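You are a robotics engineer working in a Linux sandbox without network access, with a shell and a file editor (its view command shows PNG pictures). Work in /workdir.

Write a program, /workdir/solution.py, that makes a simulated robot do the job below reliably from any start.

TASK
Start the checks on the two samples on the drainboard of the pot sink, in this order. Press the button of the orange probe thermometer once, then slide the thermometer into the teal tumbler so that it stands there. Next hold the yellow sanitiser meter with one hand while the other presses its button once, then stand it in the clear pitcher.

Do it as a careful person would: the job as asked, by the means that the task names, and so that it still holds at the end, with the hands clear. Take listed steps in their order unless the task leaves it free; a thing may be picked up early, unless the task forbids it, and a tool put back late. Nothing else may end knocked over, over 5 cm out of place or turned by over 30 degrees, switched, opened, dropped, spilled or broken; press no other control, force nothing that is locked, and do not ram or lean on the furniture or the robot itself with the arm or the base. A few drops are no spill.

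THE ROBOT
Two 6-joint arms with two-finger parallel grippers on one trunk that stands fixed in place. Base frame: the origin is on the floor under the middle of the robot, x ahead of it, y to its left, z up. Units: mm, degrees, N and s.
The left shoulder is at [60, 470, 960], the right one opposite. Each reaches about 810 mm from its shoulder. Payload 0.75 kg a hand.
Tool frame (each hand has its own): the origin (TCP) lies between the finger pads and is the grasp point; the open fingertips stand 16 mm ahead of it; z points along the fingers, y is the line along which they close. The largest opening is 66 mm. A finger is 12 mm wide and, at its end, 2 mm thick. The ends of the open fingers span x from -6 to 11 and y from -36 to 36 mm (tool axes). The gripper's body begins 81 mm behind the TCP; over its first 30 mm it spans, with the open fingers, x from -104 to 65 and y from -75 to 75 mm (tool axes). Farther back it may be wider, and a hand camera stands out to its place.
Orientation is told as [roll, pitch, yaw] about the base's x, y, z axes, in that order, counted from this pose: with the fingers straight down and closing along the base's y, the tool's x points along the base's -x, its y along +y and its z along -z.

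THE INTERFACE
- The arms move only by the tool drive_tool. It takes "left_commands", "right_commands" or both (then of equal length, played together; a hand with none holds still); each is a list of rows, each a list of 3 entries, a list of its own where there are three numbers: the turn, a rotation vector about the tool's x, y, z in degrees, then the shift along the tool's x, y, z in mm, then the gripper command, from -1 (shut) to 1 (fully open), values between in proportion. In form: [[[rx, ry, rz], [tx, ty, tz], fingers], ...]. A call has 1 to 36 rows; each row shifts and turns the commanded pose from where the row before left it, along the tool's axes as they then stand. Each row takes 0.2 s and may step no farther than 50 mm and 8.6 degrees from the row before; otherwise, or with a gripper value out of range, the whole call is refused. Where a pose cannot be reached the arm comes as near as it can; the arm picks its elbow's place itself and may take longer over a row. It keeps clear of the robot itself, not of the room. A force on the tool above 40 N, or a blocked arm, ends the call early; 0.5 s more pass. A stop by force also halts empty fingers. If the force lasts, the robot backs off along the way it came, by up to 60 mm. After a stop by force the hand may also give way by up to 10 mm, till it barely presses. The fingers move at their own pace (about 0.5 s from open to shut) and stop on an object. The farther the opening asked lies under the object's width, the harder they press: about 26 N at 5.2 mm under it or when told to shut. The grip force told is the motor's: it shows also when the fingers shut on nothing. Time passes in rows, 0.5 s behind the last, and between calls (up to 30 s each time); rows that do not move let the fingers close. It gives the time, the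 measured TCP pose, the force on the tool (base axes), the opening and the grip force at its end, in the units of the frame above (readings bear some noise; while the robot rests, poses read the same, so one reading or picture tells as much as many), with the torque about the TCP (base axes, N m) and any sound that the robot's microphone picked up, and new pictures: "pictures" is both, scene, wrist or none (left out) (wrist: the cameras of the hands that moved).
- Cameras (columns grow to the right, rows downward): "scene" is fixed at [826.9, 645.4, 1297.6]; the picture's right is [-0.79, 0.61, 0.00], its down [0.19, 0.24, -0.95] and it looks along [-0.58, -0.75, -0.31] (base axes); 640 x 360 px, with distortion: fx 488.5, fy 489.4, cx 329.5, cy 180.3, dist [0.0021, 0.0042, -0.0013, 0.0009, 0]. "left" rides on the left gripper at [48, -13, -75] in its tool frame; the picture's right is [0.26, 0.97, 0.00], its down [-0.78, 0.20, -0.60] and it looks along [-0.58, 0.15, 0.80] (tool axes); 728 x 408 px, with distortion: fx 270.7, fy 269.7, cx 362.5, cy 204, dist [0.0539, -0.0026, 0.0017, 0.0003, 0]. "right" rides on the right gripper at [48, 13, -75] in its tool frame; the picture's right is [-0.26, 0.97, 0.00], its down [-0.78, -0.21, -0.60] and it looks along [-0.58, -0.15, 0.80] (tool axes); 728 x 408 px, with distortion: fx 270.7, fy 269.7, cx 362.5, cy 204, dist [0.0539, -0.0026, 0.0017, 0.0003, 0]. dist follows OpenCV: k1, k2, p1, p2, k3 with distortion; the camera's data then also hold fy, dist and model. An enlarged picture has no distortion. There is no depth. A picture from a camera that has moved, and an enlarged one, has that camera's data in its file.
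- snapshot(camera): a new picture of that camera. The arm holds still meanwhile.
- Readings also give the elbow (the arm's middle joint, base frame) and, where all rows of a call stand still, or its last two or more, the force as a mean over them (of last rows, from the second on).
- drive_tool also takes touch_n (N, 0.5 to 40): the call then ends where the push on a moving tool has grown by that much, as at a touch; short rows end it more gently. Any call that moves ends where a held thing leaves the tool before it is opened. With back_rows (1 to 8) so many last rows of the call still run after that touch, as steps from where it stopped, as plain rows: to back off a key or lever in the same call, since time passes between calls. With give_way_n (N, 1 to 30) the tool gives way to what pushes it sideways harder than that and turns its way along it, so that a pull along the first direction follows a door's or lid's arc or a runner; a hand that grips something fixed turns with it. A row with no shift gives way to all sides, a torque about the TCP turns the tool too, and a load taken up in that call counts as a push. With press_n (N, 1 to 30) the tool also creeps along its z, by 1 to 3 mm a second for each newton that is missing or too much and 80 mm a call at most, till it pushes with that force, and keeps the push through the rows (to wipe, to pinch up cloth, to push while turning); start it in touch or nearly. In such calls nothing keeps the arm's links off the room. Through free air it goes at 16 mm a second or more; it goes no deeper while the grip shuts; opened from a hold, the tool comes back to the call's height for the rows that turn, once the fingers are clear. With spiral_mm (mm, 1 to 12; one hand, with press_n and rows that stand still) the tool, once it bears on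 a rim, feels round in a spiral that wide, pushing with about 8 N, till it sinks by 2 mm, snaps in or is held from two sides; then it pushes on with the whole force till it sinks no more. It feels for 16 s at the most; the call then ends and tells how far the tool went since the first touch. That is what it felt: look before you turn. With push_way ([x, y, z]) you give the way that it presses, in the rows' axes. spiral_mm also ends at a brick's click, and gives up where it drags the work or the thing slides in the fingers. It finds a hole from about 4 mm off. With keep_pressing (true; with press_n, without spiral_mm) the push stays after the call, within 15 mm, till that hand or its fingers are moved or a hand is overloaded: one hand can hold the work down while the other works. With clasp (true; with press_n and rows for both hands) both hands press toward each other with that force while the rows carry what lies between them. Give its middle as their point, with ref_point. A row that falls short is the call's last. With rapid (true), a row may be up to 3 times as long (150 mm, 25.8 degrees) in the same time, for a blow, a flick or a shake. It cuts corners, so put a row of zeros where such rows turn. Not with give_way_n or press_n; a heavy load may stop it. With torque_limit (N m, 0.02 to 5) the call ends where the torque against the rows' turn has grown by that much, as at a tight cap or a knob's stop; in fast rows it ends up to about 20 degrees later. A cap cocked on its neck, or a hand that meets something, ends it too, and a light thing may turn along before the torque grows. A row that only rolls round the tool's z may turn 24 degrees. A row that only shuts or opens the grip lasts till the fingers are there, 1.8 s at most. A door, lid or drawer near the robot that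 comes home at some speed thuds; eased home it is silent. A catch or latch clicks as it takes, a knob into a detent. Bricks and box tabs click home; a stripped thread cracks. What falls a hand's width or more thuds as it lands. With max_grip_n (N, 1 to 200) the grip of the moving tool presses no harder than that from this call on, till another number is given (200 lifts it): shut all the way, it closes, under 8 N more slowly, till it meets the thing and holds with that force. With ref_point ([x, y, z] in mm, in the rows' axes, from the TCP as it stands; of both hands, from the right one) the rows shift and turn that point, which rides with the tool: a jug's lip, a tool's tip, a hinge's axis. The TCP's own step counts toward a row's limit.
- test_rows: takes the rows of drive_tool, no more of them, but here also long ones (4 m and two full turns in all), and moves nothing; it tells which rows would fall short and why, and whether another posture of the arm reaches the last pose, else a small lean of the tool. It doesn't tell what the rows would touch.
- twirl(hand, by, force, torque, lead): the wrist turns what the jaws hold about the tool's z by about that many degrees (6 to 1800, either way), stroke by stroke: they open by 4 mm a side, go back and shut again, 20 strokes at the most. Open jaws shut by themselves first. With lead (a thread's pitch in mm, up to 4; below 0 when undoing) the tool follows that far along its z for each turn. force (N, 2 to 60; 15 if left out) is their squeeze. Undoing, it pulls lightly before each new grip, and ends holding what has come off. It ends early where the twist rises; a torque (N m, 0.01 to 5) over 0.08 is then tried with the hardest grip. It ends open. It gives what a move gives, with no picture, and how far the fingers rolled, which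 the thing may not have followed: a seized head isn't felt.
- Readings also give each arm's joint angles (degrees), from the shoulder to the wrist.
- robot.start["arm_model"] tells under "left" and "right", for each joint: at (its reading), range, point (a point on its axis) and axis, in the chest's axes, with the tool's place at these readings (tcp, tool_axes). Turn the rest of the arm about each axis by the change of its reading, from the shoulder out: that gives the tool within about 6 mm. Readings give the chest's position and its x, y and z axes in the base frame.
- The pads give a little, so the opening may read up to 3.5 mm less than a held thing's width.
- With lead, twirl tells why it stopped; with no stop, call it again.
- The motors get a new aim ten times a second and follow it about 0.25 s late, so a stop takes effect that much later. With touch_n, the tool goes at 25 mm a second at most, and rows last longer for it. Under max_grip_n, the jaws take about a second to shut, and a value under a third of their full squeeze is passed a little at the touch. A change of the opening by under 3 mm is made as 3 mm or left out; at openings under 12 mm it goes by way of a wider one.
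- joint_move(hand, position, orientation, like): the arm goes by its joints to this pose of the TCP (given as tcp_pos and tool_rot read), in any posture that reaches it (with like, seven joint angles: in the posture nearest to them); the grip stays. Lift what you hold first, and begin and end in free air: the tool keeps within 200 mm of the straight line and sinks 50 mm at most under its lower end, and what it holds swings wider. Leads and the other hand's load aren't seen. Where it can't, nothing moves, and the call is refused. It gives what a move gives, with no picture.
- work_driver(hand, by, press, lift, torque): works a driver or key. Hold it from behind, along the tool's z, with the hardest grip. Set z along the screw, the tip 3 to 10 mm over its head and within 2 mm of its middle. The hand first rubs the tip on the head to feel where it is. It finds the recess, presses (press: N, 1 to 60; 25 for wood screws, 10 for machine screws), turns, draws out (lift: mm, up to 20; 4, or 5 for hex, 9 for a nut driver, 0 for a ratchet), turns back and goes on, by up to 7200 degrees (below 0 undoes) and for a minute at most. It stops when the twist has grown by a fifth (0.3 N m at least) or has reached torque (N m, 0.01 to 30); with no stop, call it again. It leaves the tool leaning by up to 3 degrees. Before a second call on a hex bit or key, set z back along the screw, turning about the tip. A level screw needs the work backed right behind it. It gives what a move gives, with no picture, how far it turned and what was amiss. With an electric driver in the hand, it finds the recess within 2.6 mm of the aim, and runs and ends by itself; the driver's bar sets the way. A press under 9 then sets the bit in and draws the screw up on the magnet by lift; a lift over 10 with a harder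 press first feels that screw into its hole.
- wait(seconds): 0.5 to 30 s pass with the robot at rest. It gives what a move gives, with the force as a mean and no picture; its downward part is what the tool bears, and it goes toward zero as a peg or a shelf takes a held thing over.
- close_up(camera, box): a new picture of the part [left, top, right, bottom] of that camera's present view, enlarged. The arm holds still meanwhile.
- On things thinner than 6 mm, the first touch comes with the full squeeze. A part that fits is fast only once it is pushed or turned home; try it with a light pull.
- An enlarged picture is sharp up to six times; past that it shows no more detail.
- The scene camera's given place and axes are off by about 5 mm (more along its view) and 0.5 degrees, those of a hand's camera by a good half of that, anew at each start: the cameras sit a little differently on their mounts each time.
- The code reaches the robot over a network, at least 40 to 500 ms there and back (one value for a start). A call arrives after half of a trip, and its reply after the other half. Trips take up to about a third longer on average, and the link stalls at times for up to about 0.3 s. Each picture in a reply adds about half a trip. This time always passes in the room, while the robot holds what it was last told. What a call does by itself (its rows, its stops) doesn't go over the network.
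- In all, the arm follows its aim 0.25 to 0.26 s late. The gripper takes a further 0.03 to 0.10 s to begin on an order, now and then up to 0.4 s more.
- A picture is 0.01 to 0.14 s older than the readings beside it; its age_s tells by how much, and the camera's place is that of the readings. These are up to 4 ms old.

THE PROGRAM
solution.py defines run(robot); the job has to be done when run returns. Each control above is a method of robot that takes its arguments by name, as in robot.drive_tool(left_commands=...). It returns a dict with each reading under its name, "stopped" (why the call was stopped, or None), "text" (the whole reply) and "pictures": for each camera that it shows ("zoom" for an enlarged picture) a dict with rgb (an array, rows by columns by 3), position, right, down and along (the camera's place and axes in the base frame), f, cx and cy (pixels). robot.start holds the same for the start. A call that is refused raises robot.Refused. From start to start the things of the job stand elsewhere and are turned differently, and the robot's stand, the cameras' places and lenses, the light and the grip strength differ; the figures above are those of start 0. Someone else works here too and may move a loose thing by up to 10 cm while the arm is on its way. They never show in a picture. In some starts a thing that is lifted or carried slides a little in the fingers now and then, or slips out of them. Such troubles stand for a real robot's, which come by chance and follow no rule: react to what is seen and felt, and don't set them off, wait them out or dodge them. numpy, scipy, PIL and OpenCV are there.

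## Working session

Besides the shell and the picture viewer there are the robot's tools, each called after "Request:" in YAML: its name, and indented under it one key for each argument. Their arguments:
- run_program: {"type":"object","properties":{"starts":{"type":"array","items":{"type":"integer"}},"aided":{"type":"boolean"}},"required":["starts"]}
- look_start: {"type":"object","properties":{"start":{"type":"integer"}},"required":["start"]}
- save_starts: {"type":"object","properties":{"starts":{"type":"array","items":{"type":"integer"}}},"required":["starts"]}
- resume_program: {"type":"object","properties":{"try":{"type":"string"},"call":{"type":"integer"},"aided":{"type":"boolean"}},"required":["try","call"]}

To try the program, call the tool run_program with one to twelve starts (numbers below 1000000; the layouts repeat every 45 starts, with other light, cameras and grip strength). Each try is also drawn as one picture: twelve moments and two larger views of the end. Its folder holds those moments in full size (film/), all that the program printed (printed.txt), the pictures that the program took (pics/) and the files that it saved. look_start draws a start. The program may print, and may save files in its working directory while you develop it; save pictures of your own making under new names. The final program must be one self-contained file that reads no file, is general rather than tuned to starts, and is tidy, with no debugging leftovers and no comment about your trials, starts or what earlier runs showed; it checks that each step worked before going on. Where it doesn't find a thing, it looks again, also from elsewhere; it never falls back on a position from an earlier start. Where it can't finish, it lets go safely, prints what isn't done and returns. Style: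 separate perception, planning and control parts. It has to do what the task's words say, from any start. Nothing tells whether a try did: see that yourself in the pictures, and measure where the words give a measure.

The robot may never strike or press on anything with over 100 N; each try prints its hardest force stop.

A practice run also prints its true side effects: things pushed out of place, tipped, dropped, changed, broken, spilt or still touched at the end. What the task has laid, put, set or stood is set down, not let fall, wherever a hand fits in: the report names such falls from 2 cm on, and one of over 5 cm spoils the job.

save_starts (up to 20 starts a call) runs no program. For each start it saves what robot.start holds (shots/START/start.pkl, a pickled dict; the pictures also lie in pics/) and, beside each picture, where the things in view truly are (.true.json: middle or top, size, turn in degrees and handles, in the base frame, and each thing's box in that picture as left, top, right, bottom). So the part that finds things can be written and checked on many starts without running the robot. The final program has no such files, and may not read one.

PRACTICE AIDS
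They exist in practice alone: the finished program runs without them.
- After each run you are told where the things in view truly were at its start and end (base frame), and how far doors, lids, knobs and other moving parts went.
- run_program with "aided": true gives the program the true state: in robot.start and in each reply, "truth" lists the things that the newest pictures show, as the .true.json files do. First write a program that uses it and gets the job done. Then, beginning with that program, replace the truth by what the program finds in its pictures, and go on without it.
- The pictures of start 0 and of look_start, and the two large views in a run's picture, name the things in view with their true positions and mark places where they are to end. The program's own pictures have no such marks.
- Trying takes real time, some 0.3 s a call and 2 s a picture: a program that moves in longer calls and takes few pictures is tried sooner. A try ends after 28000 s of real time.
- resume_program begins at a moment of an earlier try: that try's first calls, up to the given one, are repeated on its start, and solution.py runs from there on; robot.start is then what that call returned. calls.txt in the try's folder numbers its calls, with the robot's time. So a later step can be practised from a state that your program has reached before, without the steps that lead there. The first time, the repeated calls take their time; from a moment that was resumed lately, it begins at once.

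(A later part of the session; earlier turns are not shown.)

```bash
cd /workdir; cat dev/src/d_plan.py
```

```text
# ======================================================================================
# Planning
# ======================================================================================

# Outside the easy range friction grows or the wrist nears its straight position.
JOINT_RANGE = np.array([(-50, 125), (-80, 65), (42, 145), (-158, 158), (15, 115), (-164, 164)]).T
EASY_RANGE = np.array([(-30, 110), (-60, 50), (62, 130), (-120, 120), (32, 100), (-140, 140)]).T
JOINT_WEIGHTS = np.array([1, 1, 1, 0.5, 0.5, 0.5])
RISE = (0, -11, 5, 0, 0, 0)
CLUTTER_HEIGHT = 112.0
TRAVEL_ROOM = 12.0
CLOSE, OVER_KEY, LIFT, WITHDRAW = 35.0, 12.0, 40.0, 70.0
GRASP_OPENING, PRESS_OPENING = 54.0, 2.0

# The poses of a way to an instrument: well off, just short of it, in contact, and raised.
OFF, NEAR, AT, RAISED = range(4)


class Trouble(Exception):
    """A step could not be planned or did not go as planned. blamed is the hand, if any, whose
    present pose is better not tried again."""

    def __init__(self, message, blamed=None):
        super().__init__(message)
        self.blamed = blamed


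def strain(q):
    """A cost for postures near the joints' limits; infinite beyond them."""
    beyond = np.maximum((q - EASY_RANGE[0]) / (JOINT_RANGE[0] - EASY_RANGE[0]),
                        (q - EASY_RANGE[1]) / (JOINT_RANGE[1] - EASY_RANGE[1])).clip(0)
    return np.where((beyond <= 1).all(-1), (beyond ** 2).sum(-1), np.inf)


def tightness(room):
    """A cost for narrow gaps; the obstacles' margins may be used up, but at a high price."""
    return np.where(room > -6, 2 * (1 - room / 18).clip(0) ** 2 - 0.7 * room.clip(None, 0), np.inf)


def cheapest(costs, count):
    """The indices of so many lowest finite costs, in order."""
    return np.argsort(costs)[:min(count, np.isfinite(costs).sum())]


def ball_gaps(points, balls):
    """The distance from each point to the nearest of the balls."""
    gaps = cdist(points.reshape(-1, 3), balls[:, :3]) - balls[:, 3]
    return gaps.min(1, initial=np.inf).reshape(points.shape[:-1])


def placed(T, balls, margin=0.0):
    return np.c_[carry(T, balls[:, :3]), balls[:, 3] + margin]


def load_balls(thing, grasp):
    return placed(inverse(grasp), thing.balls)


def partner_margins(count):
    return np.where(np.arange(count) < FINGER_BALL_COUNT, 0, 15)


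def lookouts(hand):
    """High poses from which a hand's camera overlooks the board. The first is the hand's home."""
    places = ((290, 350, -55), (300, 120, -20), (420, 330, -90), (300, 330, 0))
    return [shift(x, y * SIDE[hand], 1210) @ turn(Z, yaw * SIDE[hand]) @ turn(Y, 155) for x, y, yaw in places]


class Space:
    """The room that one arm has. Each obstacle is grown by the least gap to be kept from it."""

    def __init__(self, world, hand, skip=None, partner=None):
        """partner: the other arm's joint angles, if that arm is to count as an obstacle."""
        self.world, self.hand = world, hand
        self.cylinders, self.balls = [(0, 0, 70, 3000)], np.array([(*shoulder(OTHER[hand]), 100)])
        self.doubtful = np.zeros((0, 4))
        for thing in world.anchors.keys() - {world.load(hand), skip}:
            T = world.pose(thing)
            if isinstance(thing, Vessel):
                self.cylinders.append((T[X, 3], T[Y, 3], thing.radius + 8, T[Z, 3] + thing.height + 6))
            else:
                self.add(placed(T, thing.balls, 14 if thing in world.standing else 3))
        if PITCHER in world.anchors:
            self.add(self._handle(0.05))
            self.doubtful = self._handle(0.3)
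        if partner is not None:
            centres, radii = arm_balls(OTHER[hand], partner, world.openings[OTHER[hand]])
            self.add(np.c_[centres, radii + partner_margins(len(radii))])

    def _handle(self, lead):
        frames = self.world.pose(PITCHER) @ turn(Z, self.world.handle_yaws(lead))
        points = carry(frames, np.r_[HANDLE[1:-1], [SPOUT]]).reshape(-1, 3)
        return np.c_[points, np.full(len(points), HANDLE_RADIUS + 9)]

    def add(self, balls):
        self.balls = np.r_[self.balls, balls]

    def _gaps(self, points, radii, low):
        """The gap round each ball. For low balls the board's level top does not count, and a
        doubtful obstacle never blocks."""
        x, y, z = np.moveaxis(carry(inverse(self.world.board), points), -1, 0)
        aside = np.where((x > 0) & (y < 0), np.minimum(x, -y), np.hypot(x.clip(None, 0), y.clip(0)))
        gaps = [np.where(low, np.inf, z - 8), np.hypot(aside, (z - RIM_HEIGHT).clip(0)) - RIM_RADIUS - 2,
                np.maximum(self.world.free_depth - x, z - CLUTTER_HEIGHT), ball_gaps(points, self.balls),
                np.maximum(ball_gaps(points, self.doubtful), radii)]
        for cx, cy, radius, top in self.cylinders:
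            out, up = length(points[..., :2] - (cx, cy)) - radius, points[..., Z] - top
            gaps.append(np.hypot(out.clip(0), up.clip(0)) + np.maximum(out, up).clip(None, 0))
        return np.min(gaps, 0) - radii

    def gaps(self, q, opening, load=None, working=True):
        """The gaps round the balls of the arm and of its load (given in the tool frame). At
        work, the fingers and the load may come down to the board."""
        centres, radii = arm_balls(self.hand, q, opening)
        gaps = self._gaps(centres, radii, working & (np.arange(len(radii)) < FINGER_BALL_COUNT))
        if load is None:
            return gaps
        carried = carry(tool_pose(self.hand, q), load[:, :3])
        return np.concatenate([gaps, self._gaps(carried, load[:, 3], working)], -1)

    def reach(self, tools):
        """Joint angles and strain for sequences of tool poses that the arm is to pass through."""
        q = self.world.solve(self.hand, tools)
        smooth = (abs(np.diff(q, axis=-2)) < 50).all((-1, -2))
        return q, np.where(smooth, strain(q).max(-1), np.inf)

    def effort(self, tools):
        """A cost for the way from the arm's present posture to each tool pose."""
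        moves = self.world.solve(self.hand, tools) - self.world.angles(self.hand)
        return np.nan_to_num(length(moves * JOINT_WEIGHTS) / 120)

    def costs(self, tools, openings, load=None):
        """The cost of each sequence of tool poses, with one opening for all poses or for each."""
        q, costs = self.reach(tools)
        able = np.isfinite(costs)
        if able.any():
            gaps = [self.gaps(q[able, k], opening, load).min(-1)
                    for k, opening in enumerate(np.broadcast_to(openings, q.shape[1]))]
            costs[able] += tightness(np.min(gaps, 0))
        return costs

    def best(self, tools, preferences, openings, load=None):
        """The cost and index of the best sequence; obstacles are checked only as far as needed."""
        bounds = self.reach(tools)[1] + preferences
        order, best = np.argsort(bounds), (np.inf, 0)
        for batch in np.split(order, range(32, len(order), 32)):
            if not bounds[batch[0]] < best[0]:
                break
            costs = self.costs(tools[batch], openings, load) + preferences[batch]
            best = min(best, (costs.min(), batch[costs.argmin()]))
        return best


def plan_travel(world, hand, goal):
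    """Joint angles to pass through on a free way to the goal angles. If it can be done, a held
    instrument stays over the board."""
    space, thing = Space(world, hand, partner=world.angles(OTHER[hand])), world.load(hand)
    load = load_balls(thing, world.grasp(thing)) if thing else None
    ends, random = np.array([world.angles(hand), goal]), np.random.default_rng(0)

    def gaps(q):
        return space.gaps(q, world.openings[hand], load, working=False)

    def gaps_over_board(q):
        return np.c_[gaps(q), world.inset(place(tool_pose(hand, q) @ inverse(world.grasp(thing)))) - 40]

    searches = [(gaps_over_board, 12), (gaps_over_board, 25)] if thing else [(gaps, 12)]
    for measure, scatter in searches + [(gaps, 25), (gaps, 45)]:
        nodes = ends[0] + random.uniform(-0.5, 1.5, (300, 1)).clip(0, 1) * (ends[1] - ends[0])
        nodes += scatter * (random.normal(size=nodes.shape) * (0.8, 0.6, 0.8, 1, 1, 1) + (0, -1, 0, 0, 0, 0))
        route = free_route(ends, nodes[np.isfinite(strain(nodes))], measure)
        if route is not None:
            return route
    raise Trouble(f"no free way for the {hand} hand", hand)


def free_route(ends, nodes, gaps):
    """The shortest route between two postures over the given ones, or None. Near its ends the
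    gaps may be as narrow as they are there."""
    end_gaps = gaps(ends)

    def free(a, b):
        q = np.linspace(a, b, int(abs(b - a).max() / 2) + 2)
        needed = (end_gaps - 2 + 0.3 * cdist(q, ends)[..., None]).min(1)
        return (gaps(q) >= np.minimum(needed, TRAVEL_ROOM)).all()

    nodes = np.r_[ends, nodes[gaps(nodes).min(-1) > TRAVEL_ROOM + 5][:100]]
    steps, checked = cdist(nodes * JOINT_WEIGHTS, nodes * JOINT_WEIGHTS) + 10, set()
    for _ in range(300):
        before = dijkstra(steps, indices=1, return_predecessors=True)[1]
        if before[0] < 0:
            break
        route = [0]
        while route[-1] != 1:
            route.append(before[route[-1]])
        for a, b in zip(route, route[1:]):
            if (a, b) not in checked and not free(nodes[a], nodes[b]):
                steps[a, b] = steps[b, a] = np.inf
                break
            checked.add((a, b))
        else:
            return nodes[route[1:]]
    return None


# --- Ways to touch an instrument ---

@dataclass
class Contacts:
    """Ways for a hand to come at an instrument, in its frame, with their costs for each hand
    and the fingers' opening at each of their poses."""
    ways: np.ndarray
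    costs: dict
    openings: tuple


def ways_to(tools, up=UP, over=0.0, lift=LIFT):
    """The ways to these tool poses. They come in along the fingers, raised by over."""
    return np.stack([pose(origin=(over + 40) * up) @ tools @ shift(z=-45),
                     pose(origin=over * up) @ tools @ shift(z=-CLOSE),
                     tools, pose(origin=lift * up) @ tools], -3)


def presses():
    """The fingers' ways to the button; their lowest corner comes down on its middle."""
    tilt, lean, spin = grid((0, 15, 30, 43, 55), range(0, 360, 15), range(0, 360, 20))
    tilt, lean, spin = (a[(tilt > 0) | (lean == 0)] for a in (tilt, lean, spin))
    tools = turn(Z, lean) @ turn(Y, tilt) @ turn(Z, spin) @ turn(X, 180)
    lowest = FINGERTIP + np.tanh(-4 * tools[:, Z, :3]) * (4.5, 2.5, 0)
    ways = ways_to(shift(*KEY_TOP) @ tools @ pose(origin=-lowest), over=OVER_KEY, lift=OVER_KEY)
    return Contacts(ways, dict.fromkeys(SIDE, (tilt / 40) ** 2 + (tools[:, Z, Y] / 0.7) ** 4), (PRESS_OPENING,) * 4)


def astride(tilt, flip, lean):
    """Tool poses whose fingertips stand astride the origin, across the x axis. A tilt above zero
    puts the hand toward +x, a lean to one side. Without a flip its camera looks toward -x."""
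    return turn(X, lean) @ turn(Y, tilt) @ turn(Z, flip) @ turn(X, 180) @ shift(*np.negative(FINGERTIP))


def grasp_poses(along, tilt, flip, lean=0.0):
    """Grasps across an instrument's body, as deep as the board lets the fingertips go."""
    rise = 6 * abs(np.sin(np.radians(tilt))) + (GRASP_OPENING / 2 * abs(np.sin(np.radians(lean))) - 3).clip(0)
    return shift(along, 0, 4.5 - BODY[Z] + rise) @ astride(tilt, flip, lean)


def pinches(thing, T):
    """Ways to pinch the probe of an instrument that lies at T, to drag it by. The hand's camera
    looks toward its body, through fingers that narrow only at the end."""
    along, tilt, lean = grid((-110, -135, -160), range(-40, 41, 10), (0, -15, 15, -27, 27, -38, 38))
    tools = shift(along) @ turn(X, roll_toward(T[Z], 1) + lean) @ shift(z=-4) @ astride(tilt, 180, 0)
    costs = ((along + 110) / 70) ** 2 + (tilt / 50) ** 2 + (lean / 28) ** 2 * thing.probe_radius / 2
    openings = np.repeat((GRASP_OPENING, 2 * thing.probe_radius + 17), 2)
    return Contacts(ways_to(tools, T[Z, :3], lift=0), dict.fromkeys(SIDE, costs), tuple(openings))


def insertions(thing, vessel):
    """Ways into a vessel, as the instrument's poses in the vessel's frame, and their costs.
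    Each ends leaning close to the rim, toward the button's side or away from it."""
    facing, side, first_lean = grid(range(0, 360, 15), (-1, 1), (0, -15, -30, -45))
    share = np.linspace(0, 1, 5)
    last_lean = side * np.degrees(np.arctan2(sum(vessel.rest), vessel.height - VESSEL_FLOOR))
    lean = first_lean[:, None] + np.outer(last_lean - first_lean, share)
    tip = shift(np.outer(side * vessel.rest[0], share), 0,
                np.linspace(vessel.height + 30, VESSEL_FLOOR + 2, len(share)))
    poses = turn(Z, facing)[:, None] @ tip @ turn(Y, -90 - lean) @ shift(-thing.tip_x)
    return poses, ((last_lean - first_lean) / 35) ** 2


def grasp_roll(grasp):
    """From which of its faces an instrument is held, as a turn about its x from the button's."""
    return roll_toward(-grasp[:3, Z])


class Planner:
    """Chooses hands, grasps and poses from what the world holds. All choices are made by cost;
    an infinite one stands for what can't be done."""

    ALONG, TILT, FLIP = grid((-42, -25, -8, 10, 28, 44), range(-50, 51, 10), (0, 180))
    GRASPS = grasp_poses(ALONG, TILT, FLIP)
    GRASP_COSTS = ((ALONG + 5) / 50) ** 2 + (TILT / 45) ** 2
    PRESSES = presses()

    def __init__(self, world):
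        self.world = world
        self.shunned = []

    def shun(self, hand):
        """Keep away from the hand's present pose in later choices."""
        self.shunned.append((hand, self.world.tool(hand)))

    def _dislike(self, hand, tools):
        costs = np.zeros(len(tools))
        for other, T in self.shunned:
            cosine = (np.einsum("nij,ij->n", tools[:, :3, :3], T[:3, :3]) - 1) / 2
            costs += 3 * (other == hand) * (cosine > 0.93) * (length(place(tools) - place(T)) < 110)
        return costs

    def _upper_face(self, thing):
        held = self.world.holders[thing]
        return grasp_roll(self.world.grasp(thing)) if held else roll_toward(self.world.pose(thing)[Z])

    # --- What a grasp is good for ---

    def insertion(self, thing, vessel, hand, grasp):
        """The cost of the best way into the vessel with this grasp, and its poses."""
        world, space = self.world, Space(self.world, hand, thing)
        poses, costs = insertions(thing, vessel)
        poses = poses @ turn(X, -grasp_roll(grasp))
        tools = world.pose(vessel) @ poses @ grasp
        costs = costs + self._dislike(hand, tools[:, 0])
        costs += tools[:, 0, Z, X] < 0  # The hand's camera sees the vessel only from the upper side.
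        costs += (1 - world.inset(place(world.pose(vessel) @ poses[:, 0])) / 70).clip(0, 2) / 2
        if world.holders[thing] == hand:
            costs += space.effort(tools[:, 0]) / 2
        tools = np.concatenate([tools, tools[:, -1:] @ shift(z=-WITHDRAW)], 1)
        cost, index = space.best(tools, costs, GRASP_OPENING)
        return cost, poses[index]

    def presses_beside(self, holder, grasp):
        """The presses, with the cost of the room that a hand with this grasp leaves for each."""
        gripper = np.r_[finger_balls(PRESS_OPENING), body_balls(OTHER[holder])]
        holding = np.r_[finger_balls(2 * BODY[Y]), body_balls(holder)]
        holding = placed(grasp, holding, partner_margins(len(holding)))
        gaps = ball_gaps(carry(self.PRESSES.ways[:, NEAR:AT + 1], gripper[:, :3]), holding) - gripper[:, 3]
        costs = self.PRESSES.costs[OTHER[holder]] + tightness(gaps.min((1, 2)))
        return Contacts(self.PRESSES.ways, {OTHER[holder]: costs}, self.PRESSES.openings)

    def holding_cost(self, hand, grasp):
        """The cost of a grasp for holding an instrument while its button is pressed."""
        lever = place(grasp, FINGERTIP)[X] - KEY_TOP[X]
        return np.sort(self.presses_beside(hand, grasp).costs[OTHER[hand]])[20] + (lever / 35) ** 2

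    def prospects(self, thing, outlook):
        """What each grasp will cost each hand in the next step; outlook tells that for one."""
        grasps = turn(X, self._upper_face(thing)) @ self.GRASPS
        return {hand: np.array([outlook(hand, grasp) if along > -10 else np.inf
                                for along, grasp in zip(self.ALONG, grasps)]) for hand in SIDE}

    def least(self, prospects):
        return min((self.GRASP_COSTS + costs).min() for costs in prospects.values())

    def picks(self, thing, prospects, other_way=np.inf):
        """Grasps on a lying instrument. One that suits the next step badly is still good for
        taking it elsewhere, at the cost other_way. For a long reach the hand may lean a little."""
        index, lean = grid(range(len(self.GRASPS)), (0, -8, 8, -15, 15))
        index, face = index.astype(int), turn(X, self._upper_face(thing))
        ways = face @ ways_to(grasp_poses(self.ALONG[index], self.TILT[index], self.FLIP[index], lean))
        costs = self.GRASP_COSTS[index] + (lean / 10) ** 2
        return Contacts(ways, {hand: costs + prospects[hand][index].clip(None, other_way) for hand in SIDE},
                        (GRASP_OPENING,) * 4)

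    # --- Where to go ---

    def choose(self, thing, contacts):
        """The cost, hand and way of the best contact with the instrument where it now is."""
        world, best = self.world, (np.inf, None, None)
        holder, tools = world.holders[thing], world.pose(thing) @ contacts.ways
        for hand in sorted(contacts.costs.keys() - {holder}):
            space = Space(world, hand, thing, world.angles(holder) if holder else None)
            costs = contacts.costs[hand] + self._dislike(hand, tools[:, NEAR]) + space.effort(tools[:, OFF]) / 4
            cost, index = space.best(tools, costs, contacts.openings)
            if cost < best[0]:
                best = cost, hand, contacts.ways[index]
        return best

    def withdrawal(self, hand):
        """Tool poses that take the fingers back off a thing, as far as the way is free."""
        tools = self.world.tool(hand) @ shift(z=-np.arange(15, 61, 15))
        free = np.isfinite(Space(self.world, hand).costs(tools[:, None], self.world.openings[hand]))
        return tools[np.logical_and.accumulate(free)]

    def _stage(self, thing, hand, poses, moves, costs, contacts, kept=False):
        """Of the poses to which a hand can bring an instrument, each by a sequence of moves, the
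        index of the best for the contacts that follow. If kept, the hand stays on it meanwhile.
        Cheap tests thin the poses out for the dearer ones."""
        world, space = self.world, Space(self.world, hand, thing)
        few = {name: cheapest(way_costs, 60) for name, way_costs in contacts.costs.items()
               if np.isfinite(way_costs).any()}

        def depth(T):
            return carry(inverse(world.board) @ T, thing.footprint)[..., X].max(-1)

        def roughly_ahead(name, chosen):
            follower, ways = Space(world, name, thing), contacts.ways[few[name]]
            way_costs = contacts.costs[name][few[name]]
            reach = follower.reach(poses[chosen, None, None] @ ways[:, (OFF, AT)])[1] + way_costs
            likeliest = np.argsort(reach)[:, :3].T
            return np.min([follower.costs(poses[chosen, None] @ ways[k][:, (OFF, AT)], contacts.openings[AT])
                           + way_costs[k] for k in likeliest], 0).clip(None, reach.min(1) + 2)

        def ahead(name, index):
            follower = Space(world, name, thing, world.solve(hand, moves[index, -1]) if kept else None)
            return follower.best(poses[index] @ contacts.ways[few[name]], contacts.costs[name][few[name]],
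                                 contacts.openings)[0]

        safe = ((world.inset(carry(poses, thing.footprint)).min(-1) > 35)
                & (depth(poses) < max(FREE_DEPTH, depth(world.pose(thing)) - 20)))
        costs = (np.where(safe, costs, np.inf) + length(place(poses) - place(world.pose(thing))) / 300
                 + space.effort(moves[:, 0]) + self._dislike(hand, moves[:, -1]))
        chosen = cheapest(costs + space.reach(moves)[1], 2000)
        costs[chosen] += space.costs(moves[chosen], world.openings[hand] if kept else GRASP_OPENING,
                                     load_balls(thing, inverse(poses[0]) @ moves[0, -1]))
        chosen = chosen[cheapest(costs[chosen], 900)]
        best = np.inf, None
        if few and len(chosen):
            bounds = costs[chosen] + np.min([roughly_ahead(name, chosen) for name in few], 0)
            for k in cheapest(bounds, 100):
                if bounds[k] < best[0]:
                    cost = costs[chosen[k]] + min(ahead(name, chosen[k]) for name in few)
                    best = (cost, chosen[k]) if cost < best[0] else best
        if best[1] is None:
            raise Trouble(f"the {hand} hand finds no place for the {thing.name}", hand)
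        self.last_cost = best[0]
        return best[1]

    def meeting(self, thing):
        """The tool pose at which to hold an instrument, low over the board, for its press."""
        hand, grasp = self.world.holders[thing], self.world.grasp(thing)
        x, y, z, yaw, pitch, roll = grid((100, 160, 220), range(-500, -50, 55), (55, 95, 150),
                                         range(0, 360, 20), (-20, 0, 20), range(-90, 91, 30))
        poses = self.world.board @ shift(x, y, z) @ turn(Z, yaw) @ turn(Y, pitch) @ turn(X, roll)
        costs = z / 100 + (pitch / 40) ** 2 + (roll / 80) ** 2 + 2 * (z < 60) * (pitch != 0)
        moves = (poses @ grasp)[:, None]
        return moves[self._stage(thing, hand, poses, moves, costs, self.presses_beside(hand, grasp), kept=True), 0]

    def laying(self, thing, contacts):
        """The pose at which to lay a held instrument down for the contacts that follow."""
        hand, grasp = self.world.holders[thing], self.world.grasp(thing)
        face = turn(X, -grasp_roll(grasp))
        height = -min(carry(face, shape.points)[:, Z].min() for shape in thing.shapes)
        x, y, yaw = grid(range(70, 311, 30), range(-550, -50, 30), range(0, 360, 15))
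        poses = self.world.board @ shift(x, y, height) @ turn(Z, yaw) @ face
        moves = ways_to(poses @ grasp)[:, (RAISED, OFF, NEAR, AT)]
        return poses[self._stage(thing, hand, poses, moves, np.zeros(len(poses)), contacts)]

    def dragging(self, thing, hand, pinch, contacts):
        """The poses through which to drag a pinched instrument for the contacts that follow."""
        T = self.world.pose(thing)
        pivot = pose(origin=place(T @ pinch, FINGERTIP))
        x, y, yaw = (np.outer(a, np.linspace(0.25, 1, 5))
                     for a in grid(range(-150, 151, 25), range(-150, 151, 25), range(-90, 91, 15)))
        paths = pivot @ shift(x, y) @ turn(Z, yaw) @ inverse(pivot) @ T
        moves = np.concatenate([paths[:, :-1] @ pinch, ways_to(paths[:, -1] @ pinch)[:, (OFF, AT)]], 1)
        return paths[self._stage(thing, hand, paths[:, -1], moves, abs(yaw[:, -1]) / 150, contacts)]
```

```bash
cd /workdir; cat dev/src/c_world.py; cat dev/src/e_ctl.py
```

```text
# --- What is known ---

def given_pose(picture):
    axes = np.c_[picture["right"], picture["down"], picture["along"]]
    return pose(Rotation.from_matrix(axes).as_matrix(), picture["position"])


class World:
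    """A Kalman filter over the scene camera's error, each arm's joint offsets, the play that is
    left at each hand, and the things' poses. A held thing's pose is kept in its hand's frame."""

    PARTS = ("scene", "left joints", "right joints", "left", "right") + THINGS
    SCENE_SPREAD = (5, 5, 8, 0.5, 0.5, 0.5)
    JOINT_SPREAD = (2, 1.5, 2, 5, 2.5, 3)
    PLAY_SPREAD = np.array([2, 2, 2, 1, 1, 1.0])
    RESTING_SPREAD = (150, 150, 0.3, 0.3, 0.3, 60)
    LAID_SPREAD = (8, 8, 0.3, 0.3, 0.3, 6)
    STANDING_SPREAD = (6, 14, 14, 25, 7, 7)
    HELD_SPREAD = (8, 1, 6, 4, 12, 3)
    SURPRISE = 25.0

    def __init__(self, start):
        self.scene_pose = given_pose(start["pictures"]["scene"])
        self.mounts = {hand: camera_mount(hand) for hand in SIDE}
        self.readings, self.openings, self.anchors, self.holders = {}, {}, {}, {}
        self.handle_scores = np.zeros(len(HANDLE_YAWS))
        self.standing, self.doubted = set(), set()
        self.board, self.free_depth = shift(250, 450, BOARD_Z), FREE_DEPTH
        self.state = np.zeros(6 * len(self.PARTS))
        self.covariance = np.zeros((len(self.state),) * 2)
        self.restart("scene", self.SCENE_SPREAD)
        for hand in SIDE:
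            self.restart(f"{hand} joints", self.JOINT_SPREAD)
            self.restart(hand, self.PLAY_SPREAD)
        self.note(start)

    def part(self, name):
        first = 6 * self.PARTS.index(name)
        return slice(first, first + 6)

    def restart(self, name, spread, kept=0.0):
        """Forget one part of the state, all but the share kept."""
        part = self.part(name)
        self.state[part] *= kept
        self.covariance[part] *= kept
        self.covariance[:, part] *= kept
        self.covariance[part, part] += np.diag(np.square(spread)) * (1 - kept ** 2)

    def note(self, reply):
        """Take in the readings of a reply."""
        for hand in SIDE:
            reading = np.delete(np.array(reply[f"{hand}_joint angles"], float), 2)
            travel = length(reading - self.readings.get(hand, reading))
            self.restart(hand, self.PLAY_SPREAD, kept=np.exp(-travel / 120))
            self.readings[hand], self.openings[hand] = reading, reply[f"{hand}_gripper_width"]

    def put(self, thing, T, spread, holder=None):
        self.holders[thing] = holder
        self.anchors[thing] = inverse(self.tool(holder)) @ T if holder else T
        self.restart(thing, spread)

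    def put_on_board(self, thing, T, spread=RESTING_SPREAD):
        if isinstance(thing, Vessel):
            resting = shift(T[X, 3], T[Y, 3], BOARD_Z)
        else:
            resting = shift(T[X, 3], T[Y, 3], BOARD_Z + BODY[Z]) @ turn(Z, heading(T))
        if thing is PITCHER:
            self.handle_scores[:] = 0
        self.put(thing, resting, spread)
        self.standing.discard(thing)

    def drop(self, thing):
        self.anchors.pop(thing, None)
        self.holders.pop(thing, None)
        self.standing.discard(thing)

    def missing(self):
        return [thing for thing in THINGS if thing not in self.anchors or thing in self.doubted]

    def inset(self, points):
        """How far points lie inside the board's rims and the sink's edge."""
        x, y, _ = np.moveaxis(carry(inverse(self.board), points), -1, 0)
        return np.min([x, -y, y + BOARD_WIDTH], 0)

    def angles(self, hand):
        return self.readings[hand] + self.state[self.part(f"{hand} joints")]

    def solve(self, hand, tools):
        return joint_angles(hand, tools @ inverse(nudge(np.eye(4), self.state[self.part(hand)])))

    def tool(self, hand, step=0.0):
        state = self.state + step
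        q = self.readings[hand] + state[self.part(f"{hand} joints")]
        return nudge(tool_pose(hand, q), state[self.part(hand)])

    def camera(self, name, step=0.0):
        if name in SIDE:
            return self.tool(name, step) @ self.mounts[name]
        return nudge(self.scene_pose, (self.state + step)[self.part(name)])

    def pose(self, thing, step=0.0):
        T = nudge(self.anchors[thing], (self.state + step)[self.part(thing)])
        return self.tool(self.holders[thing], step) @ T if self.holders[thing] else T

    def load(self, hand):
        return next((thing for thing, holder in self.holders.items() if holder == hand), None)

    def grasp(self, thing):
        """The holding tool's pose in the thing's frame."""
        return inverse(self.pose(thing)) @ self.tool(self.holders[thing])

    def handle_yaws(self, lead):
        """The ways in which the pitcher's handle may point: those within lead of the likeliest."""
        return HANDLE_YAWS[self.handle_scores >= self.handle_scores.max() - lead]

    def _misses(self, camera, thing, seen, step):
        """How a pose in a camera's frame differs from what the state foretells."""
        misses = offset(self.camera(camera, step) @ seen, self.pose(thing, step))
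        return misses[:5] if isinstance(thing, Vessel) else misses

    def guesses(self, camera, thing, count=800):
        """Poses at which this camera may see the thing, the likeliest first."""
        T = self.pose(thing)
        seen = inverse(self.camera(camera)) @ T
        slopes = jacobian(lambda step: self._misses(camera, thing, seen, step), len(self.state))
        spread = slopes @ self.covariance @ slopes.T + np.eye(len(slopes))
        steps = np.random.default_rng(0).multivariate_normal(np.zeros(len(slopes)), spread, count)
        steps = np.pad(steps, ((0, 0), (0, 6 - len(slopes)))) * np.linspace(0, 1.7, count)[:, None] ** 0.5
        return T @ pose(Rotation.from_rotvec(steps[:, 3:], degrees=True).as_matrix(), steps[:, :3])

    def observe(self, camera, thing, sighting, check_only=False):
        """Take in a sighting unless it conflicts with the state, and say whether it agrees."""
        seen, step = inverse(self.camera(camera)) @ sighting.pose, np.zeros(len(self.state))
        for _ in range(2):
            slopes = jacobian(lambda more: self._misses(camera, thing, seen, step + more), len(step))
            misses = self._misses(camera, thing, seen, step) - slopes @ step
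            noise = sighting.covariance[:len(misses), :len(misses)]
            weights = np.linalg.inv(slopes @ self.covariance @ slopes.T + noise)
            gain = self.covariance @ slopes.T @ weights
            step = -gain @ misses
        agrees = misses @ weights @ misses < self.SURPRISE
        if agrees and not check_only:
            keep = np.eye(len(step)) - gain @ slopes
            self.state += step
            self.covariance = keep @ self.covariance @ keep.T + gain @ noise @ gain.T
        return agrees


class Eyes:
    """Takes pictures and brings the world up to date with them."""

    FIT_SPREAD = np.array([30, 30, 30, 15, 15, 15.0])

    def __init__(self, robot, world):
        self.robot, self.world = robot, world
        self.pictures = {}
        self.mount_support = dict.fromkeys(SIDE, 0.4)

    def look(self, camera, things=THINGS, check_only=False):
        """Take a picture; return those of the things that it shows."""
        picture = self.pictures[camera] = self.robot.snapshot(camera=camera)["pictures"][camera]
        if camera in SIDE:
            self._check_mount(camera, picture)
        view = View(picture, np.eye(4))
        return {thing for thing in things if self._find(camera, view, thing, check_only)}

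    def magnify(self, thing):
        """Look at a thing whose place is roughly known in an enlarged scene picture."""
        whole = View(self.pictures["scene"], self.world.camera("scene"))
        middle = place(self.world.pose(thing)) + UP * (thing.height / 2 if isinstance(thing, Vessel) else 0)
        half = np.minimum(np.array([16 / 9, 1]) * (125 if thing is PITCHER else 95) * whole.scale(middle),
                          whole.size / 2)
        centre = np.clip(whole.pixels(middle), half, whole.size - half)
        box = [int(edge) for edge in np.r_[centre - half, centre + half]]
        picture = self.robot.close_up(camera="scene", box=box)["pictures"]["zoom"]
        return self._find("scene", View(picture, np.eye(4)), thing, False)

    def overlook(self):
        """Look with all three cameras, and find the board round the things."""
        world = self.world
        for camera in ("left", "right", "scene"):
            self.look(camera)
        views = [self._view(camera, View(picture, np.eye(4))) for camera, picture in self.pictures.items()]
        footprints = np.concatenate([carry(world.pose(thing), thing.footprint) for thing in THINGS])
        world.board = find_board(views, footprints)
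        world.free_depth = max(FREE_DEPTH, carry(inverse(world.board), footprints)[:, X].max() + 60)

    def _check_mount(self, hand, picture):
        if self.world.openings[hand] > MAX_OPENING - 0.5 and self.mount_support[hand] < 0.8:
            moved, support = fit_camera_shift(View(picture, camera_mount(hand)), hand)
            if support > self.mount_support[hand] and length(moved) < 12:
                self.mount_support[hand] = support
                self.world.mounts[hand] = shift(*moved) @ camera_mount(hand)

    def _view(self, camera, view, thing=None):
        """Place the view, and mark in it what the arms and the things in front of this one hide."""
        world = self.world
        view.pose, view.hidden[:] = world.camera(camera), 0
        far = view.depth(place(world.pose(thing))) if thing in world.anchors else np.inf
        for hand in SIDE:
            if hand == camera:
                for hull in finger_hulls(world.openings[hand]):
                    view.hide_hull(carry(world.tool(hand), hull))
            else:
                centres, radii = arm_balls(hand, world.angles(hand), world.openings[hand])
                nearer = view.depth(centres) < far + 15
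                view.hide_balls(centres[nearer], radii[nearer] + 2)
        for other in world.anchors.keys() - {thing, PITCHER}:
            if view.depth(place(world.pose(other))) < far + 60 * isinstance(thing, Vessel):
                for shape in other.shapes:
                    view.hide_hull(carry(world.pose(other), shape.points))
        return view

    def _find(self, camera, view, thing, check_only):
        """Fit the thing where it is expected. If it isn't there, find where it has gone."""
        world, sighting, fresh = self.world, None, not check_only
        self._view(camera, view, thing)
        if thing in world.anchors:
            spread = self.FIT_SPREAD * ((1, 1, 1, 0.4, 0.4, 0.05) if isinstance(thing, Vessel) else 1)
            sighting = best_fit(view, thing, world.guesses(camera, thing), spread)
        if not (sighting and world.observe(camera, thing, sighting, check_only)):
            fresh = True
            if not self._find_anew(camera, view, thing, sighting):
                return False
        world.doubted.discard(thing)
        if thing is PITCHER and fresh:
            world.handle_scores += handle_scores(self._view(camera, view, thing), world.pose(thing))
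        return True

    def _find_anew(self, camera, view, thing, nearby):
        """Give up a thing's old pose if the picture clearly shows it in another."""
        world, holder = self.world, self.world.holders.get(thing)
        sure = (0.4 if thing is PITCHER else 0.6) * (thing not in world.missing())
        if nearby and nearby.quality > sure and (holder or thing in world.standing):
            world.put(thing, nearby.pose, world.HELD_SPREAD if holder else world.STANDING_SPREAD, holder)
            return world.observe(camera, thing, nearby)
        if holder:
            return False
        sighting = max(filter(None, (nearby, find_on_board(view, thing))), key=lambda s: s.quality, default=None)
        if not sighting or sighting.quality < sure:
            return False
        trial = deepcopy(world)
        trial.put_on_board(thing, sighting.pose)
        if not trial.observe(camera, thing, sighting):
            return False
        world.put_on_board(thing, sighting.pose)
        return world.observe(camera, thing, sighting)

# ======================================================================================
# Control
# ======================================================================================

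def lead(hand, q, play):
    """How far the joints' aims have to lie from the angles q. A soft joint sags under the arm's
    weight and trails its aim by a dead band; play is the way that it last went, -1 or 1."""
    elbow, tool = arm_frames(hand, q)
    outward = turn(Z, -SIDE[hand] * q[..., 0])[..., :3, X]
    weight = (outward * (place(elbow) + place(tool, (0, 0, -110)) - 2 * shoulder(hand))).sum(-1) / 700
    at_shoulder = np.multiply.outer(weight, (0, 1, 0, 0, 0, 0))
    return play * ((0.16, 0.6, 0.44, 0.18, 0.18, 0.18) + 0.62 * at_shoulder) - 1.2 * at_shoulder


class Arms:
    """Moves the arms along joint paths, and learns the drift between their aims and readings."""

    LEAST_REVERSAL = np.array([0.05, 0.2, 0.1, 0.1, 0.1, 0.1])
    ROWS_PER_CALL = 36

    def __init__(self, robot, world):
        self.robot, self.world = robot, world
        self.plays = {hand: np.zeros(6) for hand in SIDE}
        self.drifts = {hand: np.zeros(6) for hand in SIDE}
        self.aims = {hand: self._aims_for(hand, world.angles(hand)) for hand in SIDE}
        self.fingers = dict.fromkeys(SIDE, 1.0)
        self.clicks = 0

    def _aims_for(self, hand, q):
        readings = q - self.world.angles(hand) + self.world.readings[hand]
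        return readings + lead(hand, readings, self.plays[hand]) + self.drifts[hand]

    def _drive(self, hand, aims):
        """Send one row for each set of joint angles."""
        for first in range(0, len(aims), self.ROWS_PER_CALL):
            batch = aims[first:first + self.ROWS_PER_CALL]
            poses = tool_pose(hand, np.r_[[self.aims[hand]], batch])
            steps = [offset(a, b).tolist() for a, b in zip(poses, poses[1:])]
            rows = [[step[3:], step[:3], self.fingers[hand]] for step in steps]
            try:
                reply = self.robot.drive_tool(**{f"{hand}_commands": rows})
            except self.robot.Refused as refusal:
                raise Trouble(f"the {hand} arm refused a move: {refusal}", hand) from refusal
            self.world.note(reply)
            self.aims[hand] = batch[-1]
            self.clicks += "click" in str(reply.get("heard"))
            stop = reply["stopped"] or next((key for key in reply if "out of reach" in key), None)
            if stop:
                self.aims[hand] = self.world.readings[hand]
                self.plays[hand], self.drifts[hand] = np.array([0.0, 1, 0, 0, 0, 0]), np.zeros(6)
                raise Trouble(f"the {hand} arm stopped: {stop}", None if "left the tool" in stop else hand)

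    def follow(self, hand, path, pace=1.0, eased=False):
        """Pass through these joint angles; at a pace of 1 a row is 25 mm or 5 degrees long."""
        q, aims = self.world.angles(hand), []
        for goal in path:
            way, play = np.sign(goal - q), self.plays[hand]
            moves = (way == play) | (abs(goal - q) > self.LEAST_REVERSAL)
            goal, self.plays[hand] = np.where(moves, goal, q), np.where(moves, way, play)
            poses = tool_pose(hand, np.linspace(q, goal, 11))
            speeds = (length(np.diff(place(poses), axis=0)).max() * 10 / 25, abs(goal - q).max() / 6,
                      max(length(offset(a, b)[3:]) for a, b in zip(poses, poses[1:])) * 10 / 5)
            share = np.linspace(0, 1, int(max(speeds) / pace * (1.4 if eased else 1)) + 2)
            share -= eased * 0.6 * np.sin(2 * np.pi * share) / (2 * np.pi)
            takes_up_play = (self.plays[hand] != play)[1:3].any() or not aims
            aims.extend(self._aims_for(hand, q + np.outer(share, goal - q))[0 if takes_up_play else 1:])
            q = goal
        self._drive(hand, np.array(aims))
        self.drifts[hand] += 0.6 * (self.aims[hand] - self._aims_for(hand, self.world.angles(hand)))

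    def glide(self, hand, *tools, pace=0.5):
        """Move the tool along straight lines through these poses."""
        path, start = [], self.world.tool(hand)
        for tool in tools:
            step = offset(start, tool)
            for share in np.linspace(0, 1, int(max(length(step[:3]) / 20, length(step[3:]) / 6)) + 2)[1:]:
                path.append(self.world.solve(hand, nudge(start, step * share)))
            start = tool
        jumps = abs(np.diff(np.r_[[self.world.angles(hand)], path], axis=0))
        if not (jumps < 35).all():
            raise Trouble(f"the {hand} arm can't follow its line", hand)
        self.follow(hand, path, pace)

    def miss(self, hand, tool, point=FINGERTIP):
        """How far a point of the tool's frame is from where the pose would have it."""
        return length(place(tool, point) - place(self.world.tool(hand), point))

    def settle(self, hand, tool, within=2.0, point=FINGERTIP):
        """Go to a pose nearby and correct what the joints leave undone."""
        for _ in range(4):
            if self.miss(hand, tool, point) < within and length(offset(self.world.tool(hand), tool)[3:]) < 2:
                return
            self.glide(hand, tool)
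        if self.miss(hand, tool, point) > within + 4:
            raise Trouble(f"the {hand} hand does not get to its place", hand)

    def pause(self, hand):
        self._drive(hand, np.array([self.aims[hand]] * 2))

    def open_to(self, hand, opening):
        """Set the fingers; with an opening of zero they shut with their full force."""
        fingers = 2 * min(opening / MAX_OPENING, 1) - 1
        if fingers != self.fingers[hand]:
            self.fingers[hand] = fingers
            self.pause(hand)

    def squeezes(self, hand):
        return self.fingers[hand] == -1 and self.world.openings[hand] > 1.5

    def push(self, hand, contact, direction):
        """Push a button in small steps until it clicks, and come off it."""
        clicks = self.clicks
        for depth in np.arange(-5, 10, 2.0):
            self.glide(hand, pose(origin=depth * direction) @ contact)
            if self.clicks > clicks:
                break
        self.glide(hand, pose(origin=-(OVER_KEY + 5) * direction) @ contact)
```

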